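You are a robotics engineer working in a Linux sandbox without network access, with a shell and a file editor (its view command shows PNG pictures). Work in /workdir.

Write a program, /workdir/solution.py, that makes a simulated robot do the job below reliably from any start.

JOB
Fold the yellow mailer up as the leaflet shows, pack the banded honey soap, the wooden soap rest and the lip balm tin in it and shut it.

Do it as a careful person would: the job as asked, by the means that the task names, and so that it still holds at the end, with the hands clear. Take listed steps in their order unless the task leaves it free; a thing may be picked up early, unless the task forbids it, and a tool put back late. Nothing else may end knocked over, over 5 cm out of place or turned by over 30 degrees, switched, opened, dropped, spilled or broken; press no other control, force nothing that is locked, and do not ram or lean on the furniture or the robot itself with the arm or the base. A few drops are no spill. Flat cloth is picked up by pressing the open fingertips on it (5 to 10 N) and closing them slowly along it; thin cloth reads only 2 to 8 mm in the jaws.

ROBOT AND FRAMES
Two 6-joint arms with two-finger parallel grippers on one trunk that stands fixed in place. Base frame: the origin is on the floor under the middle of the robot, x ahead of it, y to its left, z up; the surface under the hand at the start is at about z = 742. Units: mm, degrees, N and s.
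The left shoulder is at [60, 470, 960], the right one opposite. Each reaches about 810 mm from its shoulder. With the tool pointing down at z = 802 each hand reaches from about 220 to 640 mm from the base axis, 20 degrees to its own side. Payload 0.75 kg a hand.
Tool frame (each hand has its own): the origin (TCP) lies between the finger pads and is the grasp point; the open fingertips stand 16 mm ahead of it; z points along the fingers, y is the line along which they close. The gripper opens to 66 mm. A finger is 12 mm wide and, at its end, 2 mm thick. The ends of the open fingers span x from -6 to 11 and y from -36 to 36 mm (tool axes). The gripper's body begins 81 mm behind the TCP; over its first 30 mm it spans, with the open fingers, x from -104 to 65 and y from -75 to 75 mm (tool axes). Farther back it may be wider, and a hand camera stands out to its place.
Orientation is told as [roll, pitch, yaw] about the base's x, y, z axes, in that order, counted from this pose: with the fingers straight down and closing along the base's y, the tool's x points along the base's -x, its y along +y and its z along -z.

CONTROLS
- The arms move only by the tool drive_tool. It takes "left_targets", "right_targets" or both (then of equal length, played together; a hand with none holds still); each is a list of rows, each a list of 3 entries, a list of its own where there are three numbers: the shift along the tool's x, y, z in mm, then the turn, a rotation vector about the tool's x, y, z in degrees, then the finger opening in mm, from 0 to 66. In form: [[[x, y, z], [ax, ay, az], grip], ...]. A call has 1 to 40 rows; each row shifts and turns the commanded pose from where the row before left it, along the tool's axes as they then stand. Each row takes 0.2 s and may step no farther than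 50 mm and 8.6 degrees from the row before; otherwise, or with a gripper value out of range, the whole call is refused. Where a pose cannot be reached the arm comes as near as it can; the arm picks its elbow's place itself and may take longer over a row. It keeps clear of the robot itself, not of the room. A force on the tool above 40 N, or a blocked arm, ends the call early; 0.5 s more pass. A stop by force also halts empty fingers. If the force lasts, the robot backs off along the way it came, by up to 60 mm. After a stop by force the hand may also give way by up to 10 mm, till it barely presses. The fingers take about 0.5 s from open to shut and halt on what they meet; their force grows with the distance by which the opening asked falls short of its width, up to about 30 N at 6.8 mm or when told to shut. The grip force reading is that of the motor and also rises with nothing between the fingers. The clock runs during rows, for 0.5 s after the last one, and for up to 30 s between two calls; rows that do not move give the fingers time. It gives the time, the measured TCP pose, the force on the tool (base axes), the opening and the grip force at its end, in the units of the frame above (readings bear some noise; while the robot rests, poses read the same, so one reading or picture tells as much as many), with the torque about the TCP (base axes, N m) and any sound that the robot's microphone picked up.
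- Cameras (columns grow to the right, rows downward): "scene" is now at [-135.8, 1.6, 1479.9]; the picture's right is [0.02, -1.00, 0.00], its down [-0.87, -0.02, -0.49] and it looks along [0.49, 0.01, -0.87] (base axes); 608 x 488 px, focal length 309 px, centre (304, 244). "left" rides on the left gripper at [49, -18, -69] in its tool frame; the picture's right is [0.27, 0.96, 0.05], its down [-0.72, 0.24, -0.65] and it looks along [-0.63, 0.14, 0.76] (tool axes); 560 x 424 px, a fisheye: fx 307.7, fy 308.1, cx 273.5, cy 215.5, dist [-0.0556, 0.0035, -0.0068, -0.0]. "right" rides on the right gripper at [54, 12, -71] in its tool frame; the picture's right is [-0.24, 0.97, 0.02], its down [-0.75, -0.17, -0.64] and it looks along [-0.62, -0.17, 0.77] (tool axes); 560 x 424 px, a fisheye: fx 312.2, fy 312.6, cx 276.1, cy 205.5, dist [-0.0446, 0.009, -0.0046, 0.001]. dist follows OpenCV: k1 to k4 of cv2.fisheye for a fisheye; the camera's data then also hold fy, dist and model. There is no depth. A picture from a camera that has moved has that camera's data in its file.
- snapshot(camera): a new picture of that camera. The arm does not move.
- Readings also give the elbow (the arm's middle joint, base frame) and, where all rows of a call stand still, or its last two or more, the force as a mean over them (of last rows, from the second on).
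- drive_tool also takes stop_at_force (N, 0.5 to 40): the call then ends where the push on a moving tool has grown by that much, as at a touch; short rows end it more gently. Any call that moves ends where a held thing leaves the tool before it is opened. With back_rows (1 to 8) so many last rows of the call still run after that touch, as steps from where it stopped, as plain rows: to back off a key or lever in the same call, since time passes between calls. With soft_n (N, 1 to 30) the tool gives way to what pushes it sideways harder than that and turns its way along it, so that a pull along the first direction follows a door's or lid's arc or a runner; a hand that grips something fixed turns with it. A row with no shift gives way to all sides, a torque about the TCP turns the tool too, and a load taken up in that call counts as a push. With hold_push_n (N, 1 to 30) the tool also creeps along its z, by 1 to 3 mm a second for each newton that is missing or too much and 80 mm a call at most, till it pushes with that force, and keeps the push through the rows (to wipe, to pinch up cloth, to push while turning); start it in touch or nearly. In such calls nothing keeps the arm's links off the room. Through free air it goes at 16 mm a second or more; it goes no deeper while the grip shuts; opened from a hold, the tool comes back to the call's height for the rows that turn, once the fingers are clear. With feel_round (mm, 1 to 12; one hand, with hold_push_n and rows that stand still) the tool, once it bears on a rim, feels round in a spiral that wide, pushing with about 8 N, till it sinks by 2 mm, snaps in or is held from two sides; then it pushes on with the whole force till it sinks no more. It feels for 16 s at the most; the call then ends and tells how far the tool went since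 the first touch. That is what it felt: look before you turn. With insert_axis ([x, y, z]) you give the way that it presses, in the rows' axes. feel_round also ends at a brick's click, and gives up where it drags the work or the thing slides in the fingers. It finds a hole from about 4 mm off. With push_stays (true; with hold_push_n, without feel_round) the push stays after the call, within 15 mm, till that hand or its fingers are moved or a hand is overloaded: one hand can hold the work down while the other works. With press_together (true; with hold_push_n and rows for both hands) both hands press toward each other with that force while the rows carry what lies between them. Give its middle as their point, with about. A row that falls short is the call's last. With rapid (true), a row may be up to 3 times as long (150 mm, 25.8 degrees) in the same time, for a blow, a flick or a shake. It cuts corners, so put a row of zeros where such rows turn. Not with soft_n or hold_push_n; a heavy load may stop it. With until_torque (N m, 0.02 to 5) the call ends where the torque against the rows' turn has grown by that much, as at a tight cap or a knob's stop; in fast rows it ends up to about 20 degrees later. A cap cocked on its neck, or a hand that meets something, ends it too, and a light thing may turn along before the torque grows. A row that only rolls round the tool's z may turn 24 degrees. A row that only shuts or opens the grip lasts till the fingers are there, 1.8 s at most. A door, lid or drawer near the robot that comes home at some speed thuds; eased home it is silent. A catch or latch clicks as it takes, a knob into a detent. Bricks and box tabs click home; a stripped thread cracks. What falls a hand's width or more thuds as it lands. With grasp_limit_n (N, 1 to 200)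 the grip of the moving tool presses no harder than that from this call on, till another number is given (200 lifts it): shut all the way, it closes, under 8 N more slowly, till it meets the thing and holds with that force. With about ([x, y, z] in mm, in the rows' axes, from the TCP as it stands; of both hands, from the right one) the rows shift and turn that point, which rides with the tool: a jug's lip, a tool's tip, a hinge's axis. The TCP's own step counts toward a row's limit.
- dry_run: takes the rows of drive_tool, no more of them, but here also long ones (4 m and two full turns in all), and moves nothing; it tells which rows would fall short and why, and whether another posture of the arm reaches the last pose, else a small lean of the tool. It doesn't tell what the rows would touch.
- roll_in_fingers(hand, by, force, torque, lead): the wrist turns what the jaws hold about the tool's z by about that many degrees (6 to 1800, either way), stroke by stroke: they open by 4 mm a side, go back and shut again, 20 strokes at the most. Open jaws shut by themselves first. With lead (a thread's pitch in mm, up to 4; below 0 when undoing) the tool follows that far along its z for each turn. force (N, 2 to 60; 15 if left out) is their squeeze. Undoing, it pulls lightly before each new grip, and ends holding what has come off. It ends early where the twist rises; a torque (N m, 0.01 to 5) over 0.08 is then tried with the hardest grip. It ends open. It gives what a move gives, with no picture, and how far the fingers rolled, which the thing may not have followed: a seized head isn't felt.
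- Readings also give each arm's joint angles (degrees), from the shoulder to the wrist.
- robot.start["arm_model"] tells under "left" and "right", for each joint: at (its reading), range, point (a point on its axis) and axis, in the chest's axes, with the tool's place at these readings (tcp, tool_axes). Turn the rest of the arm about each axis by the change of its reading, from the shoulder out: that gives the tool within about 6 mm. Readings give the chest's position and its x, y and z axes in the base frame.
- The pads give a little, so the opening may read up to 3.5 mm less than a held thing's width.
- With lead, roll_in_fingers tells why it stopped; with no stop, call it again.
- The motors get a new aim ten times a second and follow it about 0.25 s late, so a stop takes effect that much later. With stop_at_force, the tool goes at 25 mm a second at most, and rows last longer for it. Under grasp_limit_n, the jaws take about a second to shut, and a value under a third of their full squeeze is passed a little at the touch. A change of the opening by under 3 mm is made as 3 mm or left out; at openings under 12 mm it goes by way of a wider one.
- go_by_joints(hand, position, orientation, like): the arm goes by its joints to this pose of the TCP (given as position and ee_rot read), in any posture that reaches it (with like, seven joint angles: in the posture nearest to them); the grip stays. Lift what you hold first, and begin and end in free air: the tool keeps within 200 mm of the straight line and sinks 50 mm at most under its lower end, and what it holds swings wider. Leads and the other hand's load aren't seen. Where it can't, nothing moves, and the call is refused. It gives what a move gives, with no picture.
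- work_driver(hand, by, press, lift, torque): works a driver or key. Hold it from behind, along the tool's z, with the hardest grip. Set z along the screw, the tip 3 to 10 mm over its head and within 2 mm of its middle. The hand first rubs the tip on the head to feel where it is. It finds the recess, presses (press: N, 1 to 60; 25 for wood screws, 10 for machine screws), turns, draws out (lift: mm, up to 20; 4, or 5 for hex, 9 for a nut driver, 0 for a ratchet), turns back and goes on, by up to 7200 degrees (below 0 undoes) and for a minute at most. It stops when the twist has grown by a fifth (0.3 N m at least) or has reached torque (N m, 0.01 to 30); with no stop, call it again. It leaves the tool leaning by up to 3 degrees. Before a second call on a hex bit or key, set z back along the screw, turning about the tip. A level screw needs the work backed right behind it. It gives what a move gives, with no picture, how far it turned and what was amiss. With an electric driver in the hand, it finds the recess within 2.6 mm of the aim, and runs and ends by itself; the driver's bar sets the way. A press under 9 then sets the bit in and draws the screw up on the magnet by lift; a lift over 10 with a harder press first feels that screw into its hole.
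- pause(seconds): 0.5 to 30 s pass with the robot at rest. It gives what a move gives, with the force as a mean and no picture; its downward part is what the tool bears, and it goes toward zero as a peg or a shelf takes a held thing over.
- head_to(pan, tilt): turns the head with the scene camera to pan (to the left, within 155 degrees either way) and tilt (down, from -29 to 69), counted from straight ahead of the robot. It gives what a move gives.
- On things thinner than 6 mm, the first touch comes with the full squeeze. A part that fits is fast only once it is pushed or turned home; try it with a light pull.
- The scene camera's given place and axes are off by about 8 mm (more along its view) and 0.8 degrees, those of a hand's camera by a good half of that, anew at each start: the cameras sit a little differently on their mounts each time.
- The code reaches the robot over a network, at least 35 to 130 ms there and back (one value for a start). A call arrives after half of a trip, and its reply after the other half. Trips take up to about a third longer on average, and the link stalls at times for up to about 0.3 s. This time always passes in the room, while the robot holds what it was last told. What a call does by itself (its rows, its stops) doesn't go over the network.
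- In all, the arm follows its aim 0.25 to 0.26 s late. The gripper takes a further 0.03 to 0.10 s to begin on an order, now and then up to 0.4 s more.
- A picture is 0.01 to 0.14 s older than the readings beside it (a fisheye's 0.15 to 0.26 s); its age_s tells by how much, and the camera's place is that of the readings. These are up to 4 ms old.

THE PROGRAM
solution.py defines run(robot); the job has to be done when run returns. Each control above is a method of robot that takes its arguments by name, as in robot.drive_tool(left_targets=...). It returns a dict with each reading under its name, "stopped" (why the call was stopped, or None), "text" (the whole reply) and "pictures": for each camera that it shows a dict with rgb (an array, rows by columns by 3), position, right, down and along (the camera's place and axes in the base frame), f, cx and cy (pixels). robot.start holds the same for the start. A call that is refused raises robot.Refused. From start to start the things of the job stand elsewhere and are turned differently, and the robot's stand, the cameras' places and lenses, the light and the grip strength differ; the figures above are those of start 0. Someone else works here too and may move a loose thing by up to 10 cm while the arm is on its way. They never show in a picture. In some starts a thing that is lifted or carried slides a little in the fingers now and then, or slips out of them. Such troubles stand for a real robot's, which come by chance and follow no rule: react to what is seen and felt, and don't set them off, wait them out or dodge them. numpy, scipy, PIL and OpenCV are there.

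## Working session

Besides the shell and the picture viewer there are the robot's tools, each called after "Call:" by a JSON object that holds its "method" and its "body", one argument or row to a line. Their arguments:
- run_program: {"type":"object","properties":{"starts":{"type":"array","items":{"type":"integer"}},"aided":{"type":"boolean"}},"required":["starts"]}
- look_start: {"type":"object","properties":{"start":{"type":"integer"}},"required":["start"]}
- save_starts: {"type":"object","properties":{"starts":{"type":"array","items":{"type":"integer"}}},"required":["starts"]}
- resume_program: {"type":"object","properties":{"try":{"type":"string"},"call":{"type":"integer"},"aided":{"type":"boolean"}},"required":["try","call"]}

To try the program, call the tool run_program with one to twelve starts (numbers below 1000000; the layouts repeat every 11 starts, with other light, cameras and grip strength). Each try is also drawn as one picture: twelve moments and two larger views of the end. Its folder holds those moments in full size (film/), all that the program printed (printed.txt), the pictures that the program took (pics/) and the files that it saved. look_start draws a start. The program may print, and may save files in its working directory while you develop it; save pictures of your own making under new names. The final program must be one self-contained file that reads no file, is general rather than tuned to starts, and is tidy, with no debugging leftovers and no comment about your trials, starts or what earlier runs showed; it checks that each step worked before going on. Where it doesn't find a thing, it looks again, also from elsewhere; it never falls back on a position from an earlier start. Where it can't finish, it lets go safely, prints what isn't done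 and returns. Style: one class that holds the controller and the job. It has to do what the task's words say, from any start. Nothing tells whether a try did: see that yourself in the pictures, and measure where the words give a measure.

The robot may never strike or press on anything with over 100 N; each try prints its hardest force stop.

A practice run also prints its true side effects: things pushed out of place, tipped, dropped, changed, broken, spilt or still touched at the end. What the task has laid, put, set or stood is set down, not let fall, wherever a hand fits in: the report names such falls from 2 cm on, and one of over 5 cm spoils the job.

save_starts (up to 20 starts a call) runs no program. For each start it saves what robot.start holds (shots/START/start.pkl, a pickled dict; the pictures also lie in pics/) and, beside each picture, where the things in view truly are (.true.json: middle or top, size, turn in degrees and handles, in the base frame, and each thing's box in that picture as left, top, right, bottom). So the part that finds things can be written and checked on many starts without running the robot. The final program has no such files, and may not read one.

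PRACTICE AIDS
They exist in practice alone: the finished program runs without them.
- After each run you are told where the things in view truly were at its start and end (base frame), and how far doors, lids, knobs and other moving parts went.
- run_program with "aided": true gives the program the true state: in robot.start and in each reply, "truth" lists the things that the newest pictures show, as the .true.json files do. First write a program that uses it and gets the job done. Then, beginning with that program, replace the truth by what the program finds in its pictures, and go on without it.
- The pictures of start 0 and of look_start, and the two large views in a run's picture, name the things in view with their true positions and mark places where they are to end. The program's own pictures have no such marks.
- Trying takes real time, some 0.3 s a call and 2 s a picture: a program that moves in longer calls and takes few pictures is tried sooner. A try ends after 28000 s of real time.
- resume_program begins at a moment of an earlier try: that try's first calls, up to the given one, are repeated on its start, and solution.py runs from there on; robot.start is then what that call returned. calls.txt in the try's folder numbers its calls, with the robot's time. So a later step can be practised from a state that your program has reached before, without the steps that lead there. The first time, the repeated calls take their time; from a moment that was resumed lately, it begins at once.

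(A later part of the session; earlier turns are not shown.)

Call:
{"method": "run_program", "body": {
  "starts": [0],
  "aided": true
}}

```text
start 0: the program ran to its end; ended at 18 s after 20 calls; force stops 0; side effects: none; picture: runs/002_start0/film.png
truly, at the start (base frame, mm): yellow mailer middle [333.0, -40.0, 744.0], turned -99.0 degrees; banded honey soap middle [450.0, 317.0, 753.0], turned 56.0 degrees; yellow mailer inside top [337.0, -41.0, 745.0], turned -99.0 degrees; wooden soap rest middle [491.0, -316.0, 751.0], turned 89.0 degrees; lip balm tin middle [370.0, -297.0, 752.0], turned -73.0 degrees; yellow mailer left outer wall middle [355.0, 95.0, 744.0], turned to -0.0 degrees (shut 90.0, open 0.0); yellow mailer left wall top middle [360.0, 128.0, 744.0], turned to 0.0 degrees (shut 90.0, open 0.0); yellow mailer left front ear middle [268.0, 99.0, 744.0], turned to -0.0 degrees (shut 90.0, open 0.0); yellow mailer left inner wall middle [365.0, 161.0, 744.0], turned to 0.0 degrees (shut 90.0, open 0.0); yellow mailer left back ear middle [438.0, 72.0, 744.0], turned to 0.0 degrees (shut 90.0, open 0.0); yellow mailer front wall middle [246.0, -26.0, 744.0], turned to 0.0 degrees (shut 90.0, open 0.0); yellow mailer back wall middle [419.0, -55.0, 744.0], turned to -0.0 degrees (shut 90.0, open 0.0); yellow mailer right inner wall middle [300.0, -242.0, 744.0], turned to 0.0 degrees (shut 90.0, open 0.0); yellow mailer right wall top middle [305.0, -209.0, 744.0], turned to 0.0 degrees (shut 90.0, open 0.0); yellow mailer right outer wall middle [311.0, -175.0, 744.0], turned to 0.0 degrees (shut 90.0, open 0.0); yellow mailer left lid wing middle [523.0, 47.0, 744.0], turned to 0.0 degrees (shut 90.0, open 0.0)
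truly, at the end (base frame, mm): yellow mailer middle [333.0, -40.0, 744.0], turned -99.0 degrees; banded honey soap middle [450.0, 317.0, 753.0], turned 56.0 degrees; yellow mailer inside top [337.0, -41.0, 745.0], turned -99.0 degrees; wooden soap rest middle [491.0, -316.0, 751.0], turned 89.0 degrees; lip balm tin middle [370.0, -297.0, 752.0], turned -73.0 degrees; surface cleaner bottle middle [467.0, 537.0, 855.0], turned 35.0 degrees; yellow mailer right inner wall middle [300.0, -242.0, 744.0], turned to 0.0 degrees (shut 90.0, open 0.0); yellow mailer right wall top middle [305.0, -209.0, 744.0], turned to 0.0 degrees (shut 90.0, open 0.0); yellow mailer right outer wall middle [311.0, -175.0, 744.0], turned to 0.0 degrees (shut 90.0, open 0.0); yellow mailer right back ear middle [397.0, -180.0, 744.0], turned to 0.0 degrees (shut 90.0, open 0.0); yellow mailer left inner wall middle [365.0, 161.0, 744.0], turned to 0.0 degrees (shut 90.0, open 0.0); yellow mailer right front ear middle [227.0, -152.0, 744.0], turned to -0.0 degrees (shut 90.0, open 0.0); mailer leaflet middle [698.0, 383.0, 875.0], turned -90.0 degrees; yellow mailer right lid wing middle [486.0, -184.0, 744.0], turned to 0.0 degrees (shut 90.0, open 0.0)
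truly, parts that move: yellow mailer left outer wall turns from 90 (shut) to 0 (open) degrees: -0 at the start, -0 to -0 on the way, -0 at the end; yellow mailer left wall top turns from 90 (shut) to 0 (open) degrees: 0 at the start, 0 to 0 on the way, 0 at the end; yellow mailer left front ear turns from 90 (shut) to 0 (open) degrees: -0 at the start, -0 to -0 on the way, -0 at the end; yellow mailer left inner wall turns from 90 (shut) to 0 (open) degrees: 0 at the start, 0 to 0 on the way, 0 at the end; yellow mailer left back ear turns from 90 (shut) to 0 (open) degrees: 0 at the start, 0 to 0 on the way, 0 at the end; yellow mailer front wall turns from 90 (shut) to 0 (open) degrees: 0 at the start, 0 to 0 on the way, 0 at the end; yellow mailer back wall turns from 90 (shut) to 0 (open) degrees: -0 at the start, -0 to -0 on the way, -0 at the end; yellow mailer right inner wall turns from 90 (shut) to 0 (open) degrees: 0 at the start, 0 to 0 on the way, 0 at the end
ler', 'centre': [333.0, -40.0, 744.0], 'size': [212.0, 114.0, 3.0], 'yaw': -99.0, 'tilt': 0, 'foot_top_z': [742.0, 745.0]}, {'name': 'banded honey soap', 'centre': [450.0, 317.0, 753.0], 'size': [79.0, 55.0, 22.0], 'yaw': 56.0, 'tilt': 0, 'foot_top_z': [742.0, 765.0]}, {'name': 'yellow mailer inside', 'top': [337.0, -41.0, 745.0], 'size': [167.0, 87.0], 'yaw': -99.0}, {'name': 'wooden soap rest', 'centre': [491.0, -316.0, 751.0], 'size': [86.0, 57.0, 17.0], 'yaw': 89.0, 'tilt': 0, 'foot_top_z': [742.0, 759.0]}, {'name': 'lip balm tin', 'centre': [370.0, -297.0, 752.0], 'size': [51.0, 51.0, 19.0], 'yaw': -73.0, 'tilt': 0, 'foot_top_z': [742.0, 761.0]}, {'name': 'surface cleaner bottle', 'centre': [467.0, 537.0, 855.0], 'size': [99.0, 52.0, 225.0], 'yaw': 35.0, 'tilt': 0, 'foot_top_z': [742.0, 967.0]}, {'name':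 'yellow mailer right inner wall', 'centre': [300.0, -242.0, 744.0], 'handles': [[296.0, -264.0, 744.0]], 'moves': 'turns', 'axis': [-0.99, 0.16, 0.0], 'pivot': [305.0, -212.0, 744.0], 'now': 0.0, 'shut_open': [90.0, 0.0]}, {'name': 'yellow mailer right wall top', 'centre': [305.0, -209.0, 744.0], 'moves': 'turns', 'axis': [-0.99, 0.16, 0.0], 'pivot': [306.0, -205.0, 744.0], 'now': 0.0, 'shut_open': [90.0, 0.0]}, {'name': 'yellow mailer right outer wall', 'centre': [311.0, -175.0, 744.0], 'moves': 'turns', 'axis': [-0.99, 0.16, 0.0], 'pivot': [315.0, -145.0, 744.0], 'now': 0.0, 'shut_open': [90.0, 0.0]}, {'name': 'yellow mailer right back ear', 'centre': [397.0, -180.0, 744.0], 'handles': [[390.0, -198.0, 744.0]], 'moves': 'turns', 'axis': [-0.99, 0.16, 0.0], 'pivot': [403.0, -156.0, 744.0], 'now': 0.0, 'shut_open': [90.0, 0.0]}, {'name': 'yellow mailer left inner wall', 'centre': [365.0, 161.0, 744.0], 'handles': [[369.0, 183.0, 744.0]], 'moves': 'turns', 'axis': [0.99, -0.16, 0.0], 'pivot': [361.0, 131.0, 744.0], 'now': 0.0, 'shut_open': [90.0, 0.0]}, {'name': 'yellow mailer right front ear', 'centre': [227.0, -152.0, 744.0], 'handles': [[228.0, -172.0, 744.0]], 'moves': 'turns', 'axis': [-0.99, 0.16, 0.0], 'pivot': [229.0, -127.0, 744.0], 'now': -0.0, 'shut_open': [90.0, 0.0]}, {'name': 'mailer leaflet', 'centre': [698.0, 383.0, 875.0], 'size': [420.0, 193.0, 265.0], 'yaw': -90.0, 'tilt': 0, 'foot_top_z': [742.0, 1008.0]}, {'name': 'yellow mailer right lid wing', 'centre': [486.0, -184.0, 744.0], 'handles': [[494.0, -207.0, 744.0]], 'moves': 'turns', 'axis': [-0.99, 0.16, 0.0], 'pivot': [487.0, -162.0, 744.0], 'now': 0.0, 'shut_open': [90.0, 0.0]}]
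```

```bash
cd /workdir && ls -R runs/002_start0; cut -c1-300 runs/002_start0/printed.txt | grep -v -e '^right_' -e chest | head -120; cat runs/002_start0/calls.txt | cut -c1-200
```

```text
runs/002_start0:
calls.txt
film
film.png
pics
printed.txt
solution.py

runs/002_start0/film:
00_0s.png
01_0s.png
02_6s.png
03_6s.png
04_11s.png
05_11s.png
06_17s.png
07_17s.png
08_18s.png
09_18s.png
10_18s.png
11_18s.png

runs/002_start0/pics:
000_left.json
000_left.png
000_right.json
000_right.png
000_scene.json
000_scene.png
002_left.json
002_left.png
004_left.json
004_left.png
006_left.json
006_left.png
009_left.json
009_left.png
011_left.json
011_left.png
013_left.json
013_left.png
016_left.json
016_left.png
018_left.json
018_left.png
023_scene.json
023_scene.png
['Refused', 'start']
CMD left [480. 310. 930.] [0, -40, 0]
time: 2.2
left_position: [482.2, 312.2, 930.8]
left_ee_rot: [-1.0, -39.7, 1.2]
left_wrist_force: [1.0, -0.4, -0.2]
left_moment: [0.03, 0.03, 0.03]
left_grip_width: 66.1
left_finger_force: 0.1
left_joint angles: [28.0, 5.1, 0.0, 119.2, -43.0, 25.8, 63.2]
left_elbow: [136.0, 429.9, 1254.2]
left joints allow a turn about the tool's z of: [240.0, -110.0]
head pan, tilt: [1.2, 60.5]
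['stopped', 'text', 'time', 'left_position', 'left_ee_rot', 'left_wrist_force', 'left_moment', 'left_grip_width', 'left_finger_force', 'left_joint angles', 'left_elbow', 'right_position', 'right_ee_rot', 'right_wrist_force', 'right_moment', 'right_grip_width', 'right_finger_force', 'right_joint angl
taken ['stopped', 'text', 'taken', 'truth', 'pictures']
CMD left [560. 380. 940.] [0, -40, 0]
time: 3.4
left_position: [556.4, 382.0, 938.3]
left_ee_rot: [-0.6, -39.7, 0.5]
left_wrist_force: [-1.8, 0.6, -0.2]
left_moment: [0.01, 0.02, 0.0]
left_grip_width: 66.1
left_finger_force: 0.1
left_joint angles: [13.2, 11.7, 0.0, 108.3, -21.5, 22.5, 30.5]
left_elbow: [176.2, 442.9, 1242.2]
left joints allow a turn about the tool's z of: [200.0, -140.0]
head pan, tilt: [1.2, 60.5]
['stopped', 'text', 'time', 'left_position', 'left_ee_rot', 'left_wrist_force', 'left_moment', 'left_grip_width', 'left_finger_force', 'left_joint angles', 'left_elbow', 'right_position', 'right_ee_rot', 'right_wrist_force', 'right_moment', 'right_grip_width', 'right_finger_force', 'right_joint angl
CMD left [560. 240. 940.] [0, -40, 0]
time: 4.8
left_position: [556.7, 241.1, 939.3]
left_ee_rot: [-0.7, -39.8, 0.1]
left_wrist_force: [-2.0, 0.2, 0.0]
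left_moment: [-0.07, 0.0, 0.0]
left_grip_width: 66.1
left_finger_force: 0.0
left_joint angles: [31.6, 20.6, 0.0, 94.5, -35.1, 34.5, 55.3]
left_elbow: [196.9, 385.9, 1220.1]
left joints allow a turn about the tool's z of: [230.0, -120.0]
head pan, tilt: [1.2, 60.5]
['stopped', 'text', 'time', 'left_position', 'left_ee_rot', 'left_wrist_force', 'left_moment', 'left_grip_width', 'left_finger_force', 'left_joint angles', 'left_elbow', 'right_position', 'right_ee_rot', 'right_wrist_force', 'right_moment', 'right_grip_width', 'right_finger_force', 'right_joint angl
CMD left [560. 240. 860.] [0, -40, 0]
time: 5.8
left_position: [561.9, 240.2, 867.2]
left_ee_rot: [-1.0, -40.3, 1.1]
left_wrist_force: [-0.5, -0.8, 1.2]
left_moment: [0.02, 0.01, 0.01]
left_grip_width: 66.1
left_finger_force: 0.2
left_joint angles: [31.5, 28.3, 0.0, 97.7, -48.7, 26.3, 71.4]
left_elbow: [225.9, 368.0, 1196.1]
left joints allow a turn about the tool's z of: [240.0, -100.0]
head pan, tilt: [1.2, 60.5]
['stopped', 'text', 'time', 'left_position', 'left_ee_rot', 'left_wrist_force', 'left_moment', 'left_grip_width', 'left_finger_force', 'left_joint angles', 'left_elbow', 'right_position', 'right_ee_rot', 'right_wrist_force', 'right_moment', 'right_grip_width', 'right_finger_force', 'right_joint angl
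CMD left [560. 380. 860.] [0, -40, 0]
time: 7.2
left_position: [559.4, 380.0, 850.3]
left_ee_rot: [-0.4, -39.1, 0.6]
left_wrist_force: [2.1, -1.1, -1.8]
left_moment: [0.08, 0.04, 0.0]
left_grip_width: 66.1
left_finger_force: 0.1
left_joint angles: [13.5, 22.3, 0.0, 111.9, -48.6, 11.2, 59.0]
left_elbow: [224.2, 431.2, 1214.9]
left joints allow a turn about the tool's z of: [230.0, -120.0]
head pan, tilt: [1.2, 60.5]
['stopped', 'text', 'time', 'left_position', 'left_ee_rot', 'left_wrist_force', 'left_moment', 'left_grip_width', 'left_finger_force', 'left_joint angles', 'left_elbow', 'right_position', 'right_ee_rot', 'right_wrist_force', 'right_moment', 'right_grip_width', 'right_finger_force', 'right_joint angl
CMD left [350.  50. 900.] [0, 35, 0]
time: 9.8
left_position: [348.4, 50.1, 900.1]
left_ee_rot: [0.1, 34.4, -0.2]
left_wrist_force: [-3.3, 4.6, 0.2]
left_moment: [0.03, -0.06, 0.02]
left_grip_width: 66.1
left_finger_force: 0.0
left_joint angles: [46.3, 55.8, 0.0, 37.0, 25.8, 110.6, 50.3]
left_elbow: [254.0, 266.0, 1079.1]
left joints allow a turn about the tool's z of: [220.0, -120.0]
head pan, tilt: [1.2, 60.5]
['stopped', 'text', 'time', 'left_position', 'left_ee_rot', 'left_wrist_force', 'left_moment', 'left_grip_width', 'left_finger_force', 'left_joint angles', 'left_elbow', 'right_position', 'right_ee_rot', 'right_wrist_force', 'right_moment', 'right_grip_width', 'right_finger_force', 'right_joint angl
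CMD left [350.  80. 820.] [0, 35, 0]
time: 11.0
left_position: [349.3, 79.4, 817.0]
left_ee_rot: [0.3, 35.1, 0.2]
left_wrist_force: [1.7, -2.2, -0.1]
left_moment: [0.03, 0.03, -0.02]
left_grip_width: 66.1
left_finger_force: 0.0
left_joint angles: [44.1, 55.2, 0.0, 54.7, 23.6, 96.5, 41.3]
left_elbow: [261.0, 275.1, 1082.1]
left joints allow a turn about the tool's z of: [210.0, -130.0]
head pan, tilt: [1.2, 60.5]
['stopped', 'text', 'time', 'left_position', 'left_ee_rot', 'left_wrist_force', 'left_moment', 'left_grip_width', 'left_finger_force', 'left_joint angles', 'left_elbow', 'right_position', 'right_ee_rot', 'right_wrist_force', 'right_moment', 'right_grip_width', 'right_finger_force', 'right_joint angl
CMD left [350.  80. 820.] [0, 35, 0]
time: 12.2
left_position: [348.6, 80.1, 815.0]
left_ee_rot: [0.2, 35.1, 0.1]
left_wrist_force: [1.7, -0.9, -0.2]
left_mean force: [1.47, -1.11, -0.41]
left_moment: [-0.03, -0.03, 0.04]
left_grip_width: 0.0
left_finger_force: 22.1
left_joint angles: [44.1, 55.2, 0.0, 55.1, 23.6, 96.1, 41.0]
left_elbow: [261.0, 275.1, 1082.1]
left joints allow a turn about the tool's z of: [210.0, -130.0]
head pan, tilt: [1.2, 60.5]
['stopped', 'text', 'time', 'left_position', 'left_ee_rot', 'left_wrist_force', 'left_mean force', 'left_moment', 'left_grip_width', 'left_finger_force', 'left_joint angles', 'left_elbow', 'right_position', 'right_ee_rot', 'right_wrist_force', 'right_mean force', 'right_moment', 'right_grip_width', 
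CMD left [ 300.  500. 1000.] [0, 0, 0]
time: 15.3
left_position: [299.8, 497.6, 997.4]
left_ee_rot: [-1.2, 0.1, 0.0]
left_wrist_force: [1.0, 0.6, -0.6]
left_moment: [-0.03, -0.1, 0.03]
left_grip_width: 65.5
left_finger_force: 0.0
left_joint angles: [-7.5, -20.7, 0.0, 123.2, 1.2, 77.9, -7.9]
left_elbow: [10.0, 463.0, 1262.2]
left joints allow a turn about the tool's z of: [160.0, -180.0]
head pan, tilt: [1.2, 60.5]
['stopped', 'text', 'time', 'left_position', 'left_ee_rot', 'left_wrist_force', 'left_moment', 'left_grip_width', 'left_finger_force', 'left_joint angles', 'left_elbow', 'right_position', 'right_ee_rot', 'right_wrist_force', 'right_moment', 'right_grip_width', 'right_finger_force', 'right_joint angl
1 2.2 s drive_tool
2 2.2 s snapshot
3 3.4 s drive_tool
4 3.4 s snapshot
5 4.8 s drive_tool
6 4.8 s snapshot
7 5.8 s drive_tool
8 5.8 s snapshot
9 7.2 s drive_tool
10 7.2 s snapshot
11 9.8 s drive_tool
12 9.9 s snapshot
13 11.0 s drive_tool
14 11.1 s snapshot
15 12.2 s drive_tool
16 12.3 s snapshot
17 15.3 s drive_tool
18 17.2 s drive_tool
19 18.4 s head_to
20 18.4 s snapshot
```

View /workdir/runs/002_start0/film.png

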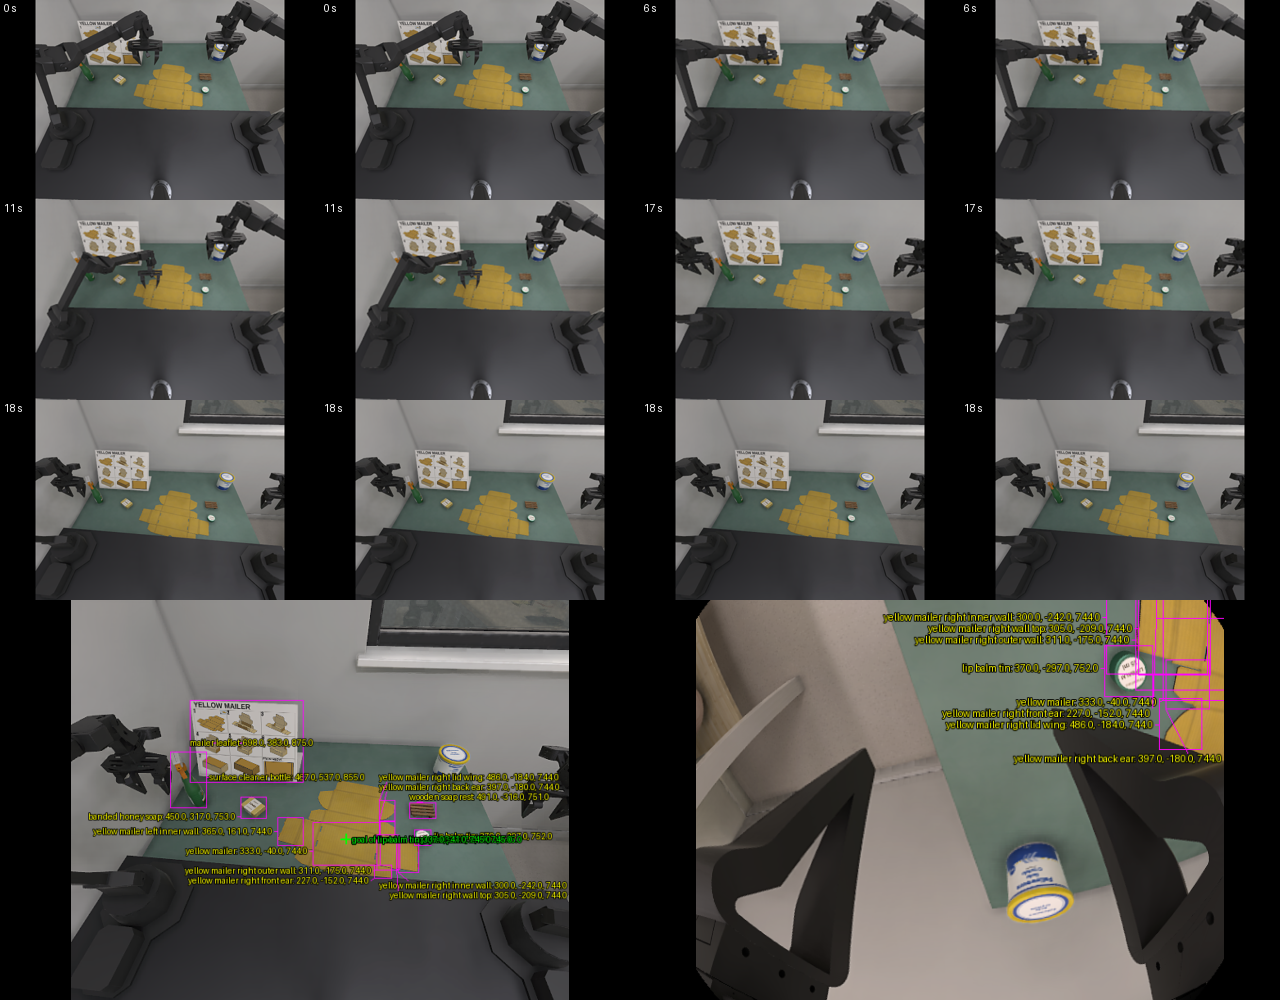

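```bash
cd /workdir && cat > mont.py <<'E'
import sys
from PIL import Image, ImageDraw
def mont(files,out,cols=3,scale=1.0,rot=False,crop=None):
    ims=[]
    for f in files:
        im=Image.open(f).convert('RGB')
        if crop: im=im.crop(crop)
        if rot and 'scene' not in f: im=im.rotate(180)
        im=im.resize((int(im.width*scale),int(im.height*scale)),Image.LANCZOS)
        ImageDraw.Draw(im).text((3,3),'/'.join(f.split('/')[-3:]).replace('pics/',''),fill=(255,0,0))
        ims.append(im)
    w=max(i.width for i in ims);h=max(i.height for i in ims)
    W=Image.new('RGB',(w*min(cols,len(ims)),h*((len(ims)+cols-1)//cols)))
    for k,im in enumerate(ims): W.paste(im,((k%cols)*w,(k//cols)*h))
    W.save(out)
if __name__=='__main__':
    import argparse
    a=argparse.ArgumentParser();a.add_argument('files',nargs='+');a.add_argument('-o',default='view/m.png');a.add_argument('-c',type=int,default=3);a.add_argument('-s',type=float,default=1);a.add_argument('-r',action='store_true');a.add_argument('--crop',type=int,nargs=4)
    a=a.parse_args();mont(a.files,a.o,a.c,a.s,a.r,a.crop)
E
python3 mont.py runs/002_start0/pics/{002,004,009,011}_left.png -c 2 -s 1.7 -r; python3 mont.py runs/002_start0/pics/{013,016,018}_left.png runs/002_start0/pics/023_scene.png -c 2 -s 1.6 -r -o view/m2.png
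```

```text
(no output)
```

View /workdir/view/m.png

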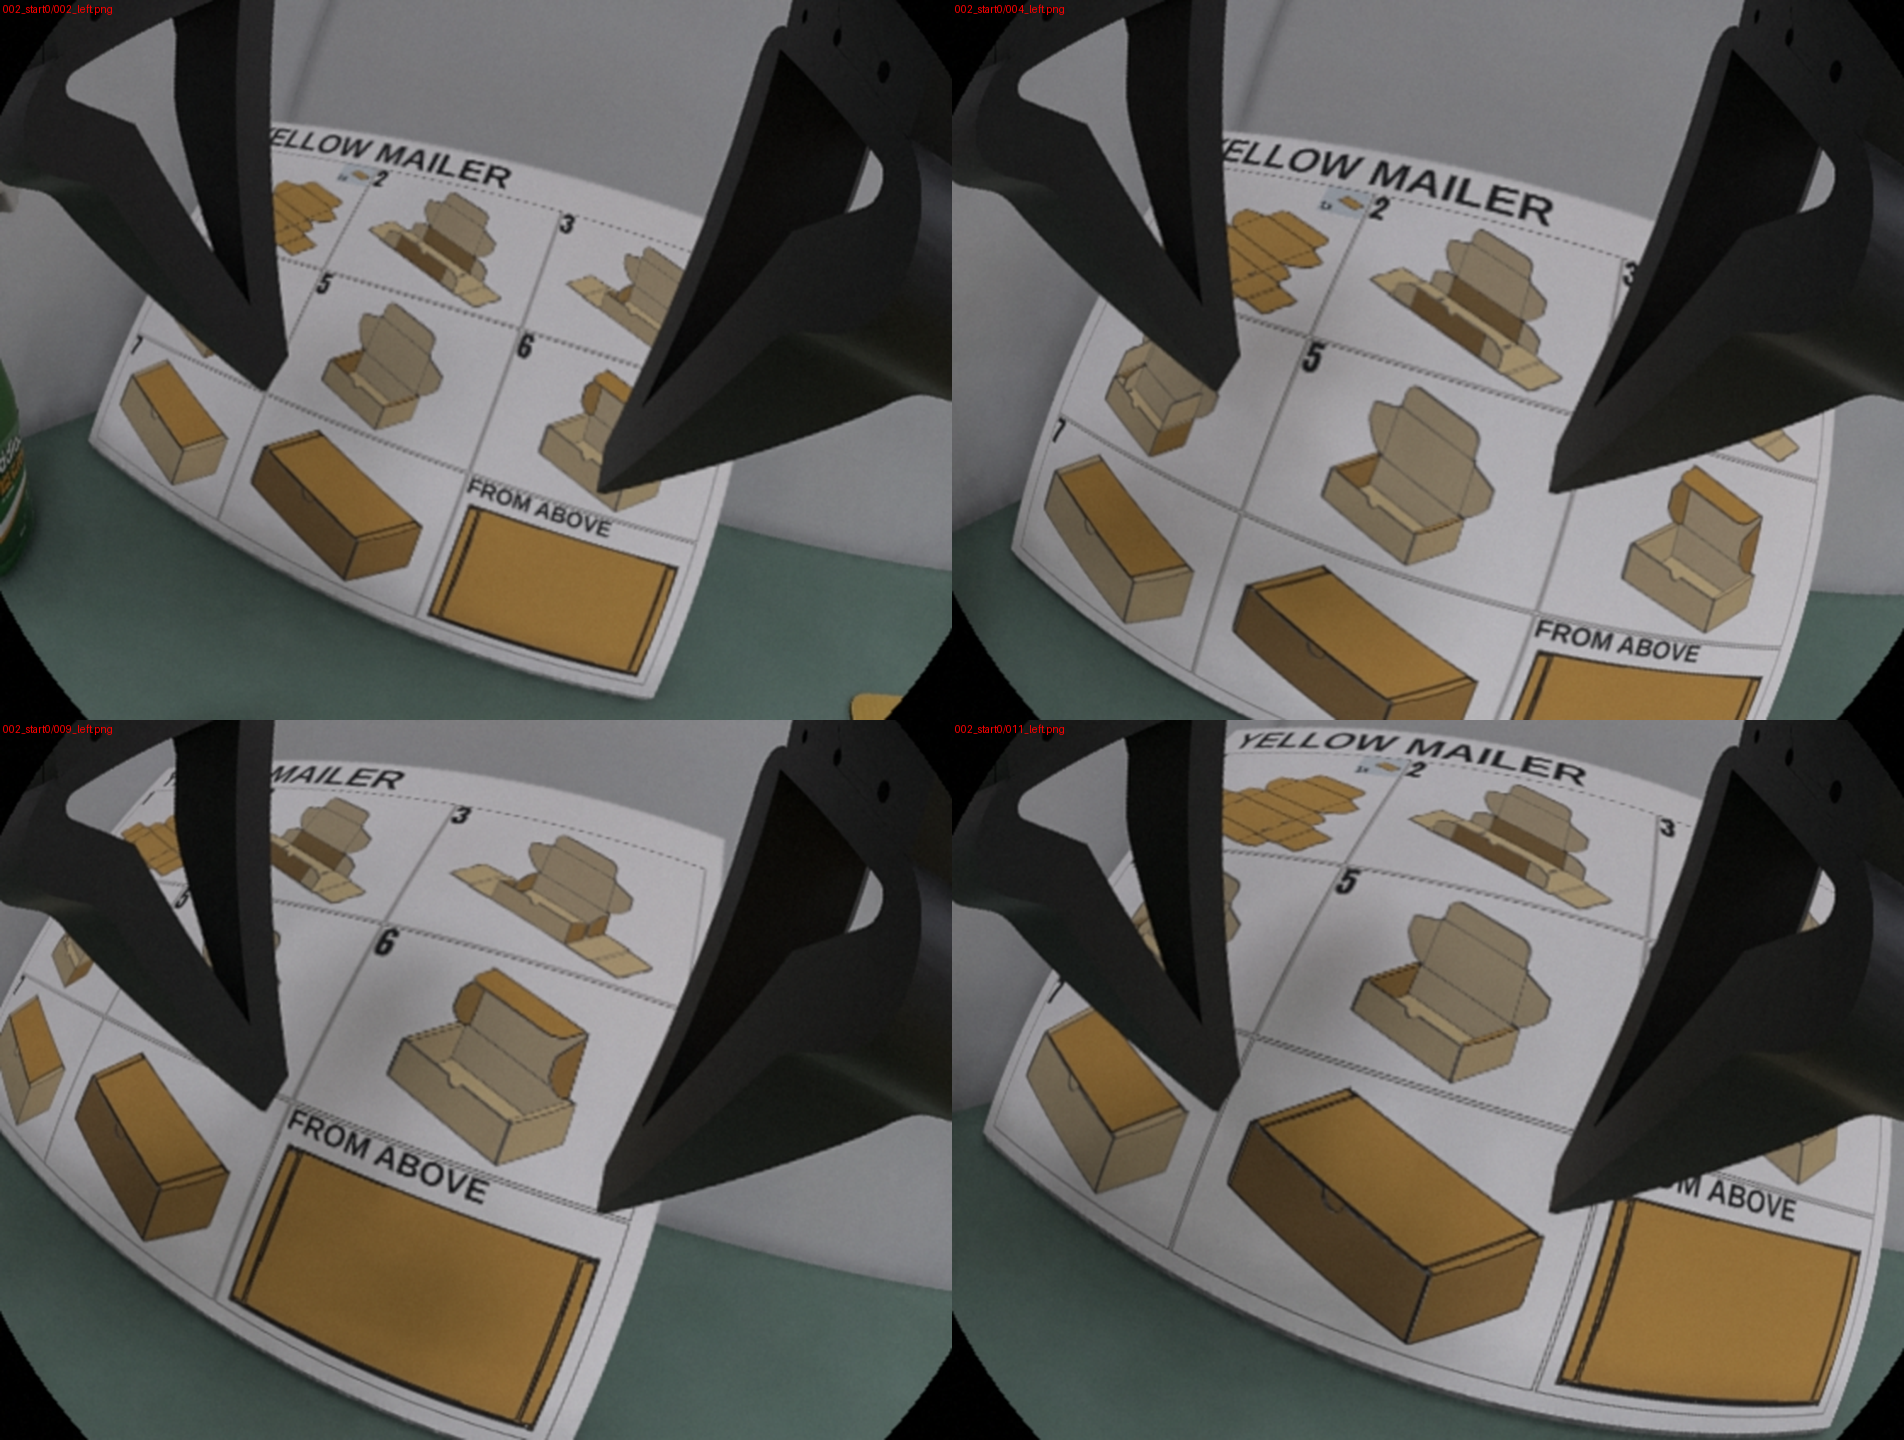

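View /workdir/view/m2.png

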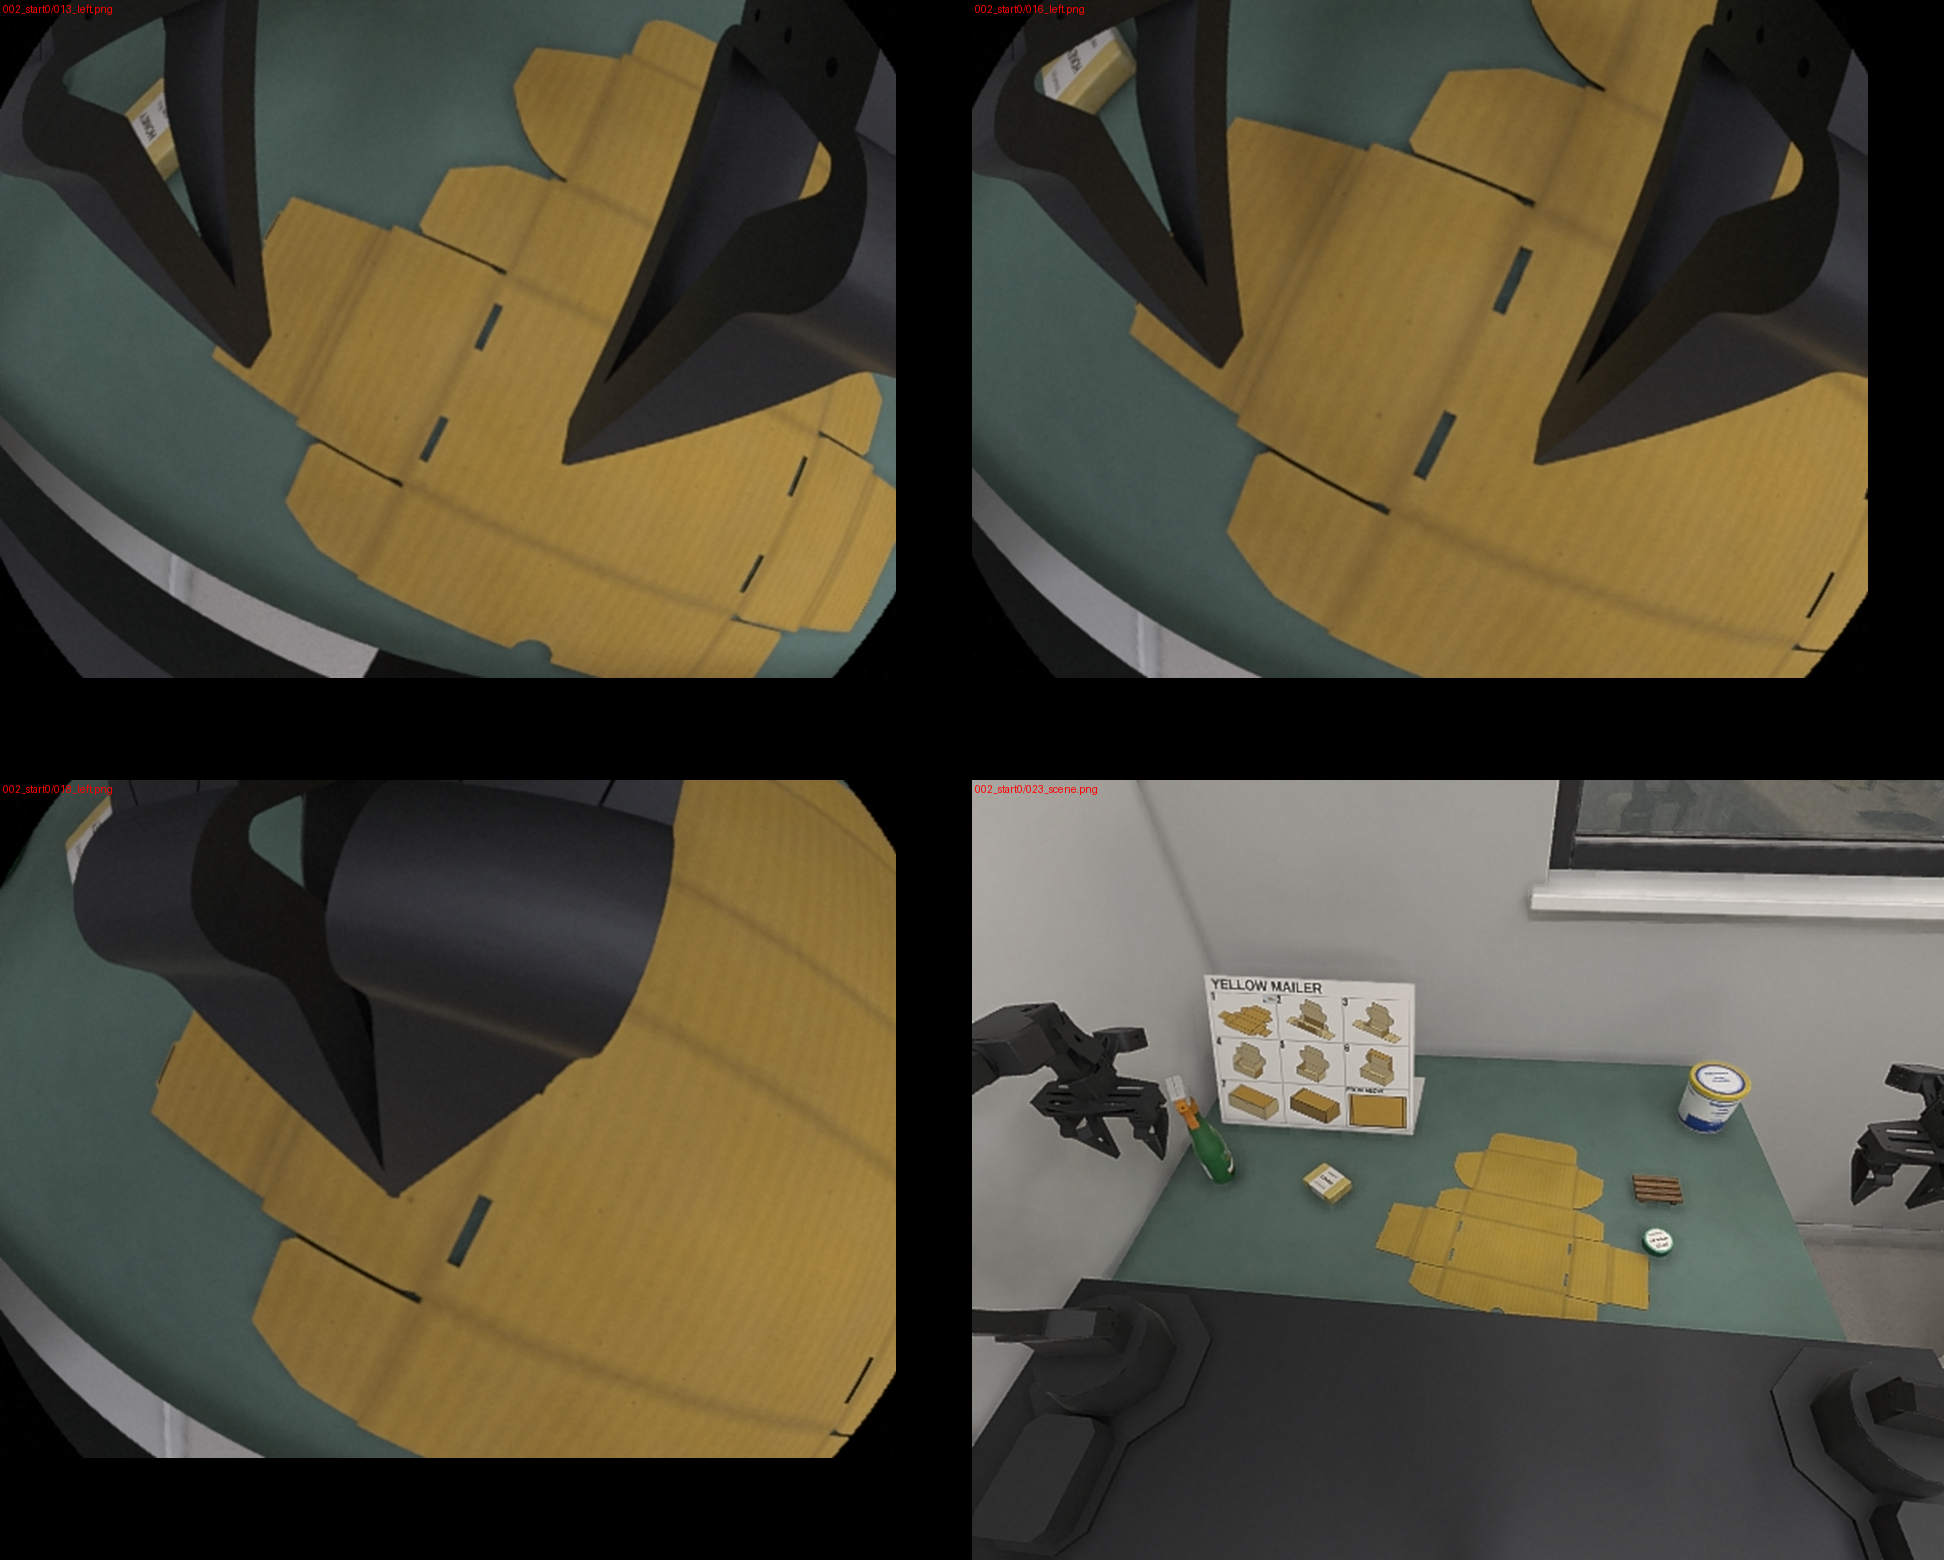

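```bash
cd /workdir
cat > solution.py <<'E'
import numpy as np, pickle
from scipy.spatial.transform import Rotation as Rot
R0=np.diag([-1.,1,-1])
def rpy(e): return Rot.from_euler('xyz',e,degrees=True).as_matrix()@R0
def run(robot):
    s=robot.start
    T={t['name']:t for t in s['truth']}
    c=np.array(T['yellow mailer']['centre'])
    log=[]
    cmd={h:[np.array(s[h+'_position']),rpy(s[h+'_ee_rot'])] for h in ('left','right')}
    def go(h,p,e,g=66,step=40):
        p=np.array(p,float);R=rpy(e);p0,Ra=cmd[h]
        rv=Rot.from_matrix(Ra.T@R).as_rotvec(degrees=True)
        n=int(max(1,np.ceil(np.linalg.norm(p-p0)/step),np.ceil(np.linalg.norm(rv)/8)))
        rows=[];Rc=Ra
        for i in range(n):
            rows.append([list(Rc.T@(p-p0)/n),list(rv/n),g]);Rc=Rc@Rot.from_rotvec(rv/n,degrees=True).as_matrix()
        rows+=[[[0,0,0],[0,0,0],g]]*3
        r=robot.drive_tool(**{h+'_targets':rows})
        cmd[h]=[p,R]
        return r
    go('left',[300,400,1050],[0,0,0]);go('right',[300,-400,1050],[0,0,0])
    robot.head_to(pan=3,tilt=55)
    sc=robot.snapshot(camera='scene')
    for h,sg in (('left',1),('right',-1)):
        for d,e in [((0,0,200),(0,30,0)),((0,60,100),(0,30,0)),((-50,0,60),(0,0,0)),((0,60,60),(0,0,-60)),((0,100,50),(0,0,-90)),((0,170,40),(0,-20,-90)),((0,220,30),(0,-40,-90)),((100,120,60),(0,-10,-120)),((150,50,80),(0,0,-170)),((-60,120,60),(-30,0,0)),((-60,30,50),(-40,10,0)),((0,40,120),(0,20,40)),((0,100,250),(0,20,-90))]:
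            r=go(h,c+np.array(d)*[1,sg,1],np.array(e)*[sg,1,sg])
            p=robot.snapshot(camera=h)
            log.append(dict(h=h,cmd=cmd[h],r=r,pic=p['pictures'][h],truth=p['truth']))
        go(h,[300,400*sg,1050],[0,0,0])
    pickle.dump(dict(start=s,log=log,scene=sc),open('cal.pkl','wb'))
E
```

```text
(no output)
```

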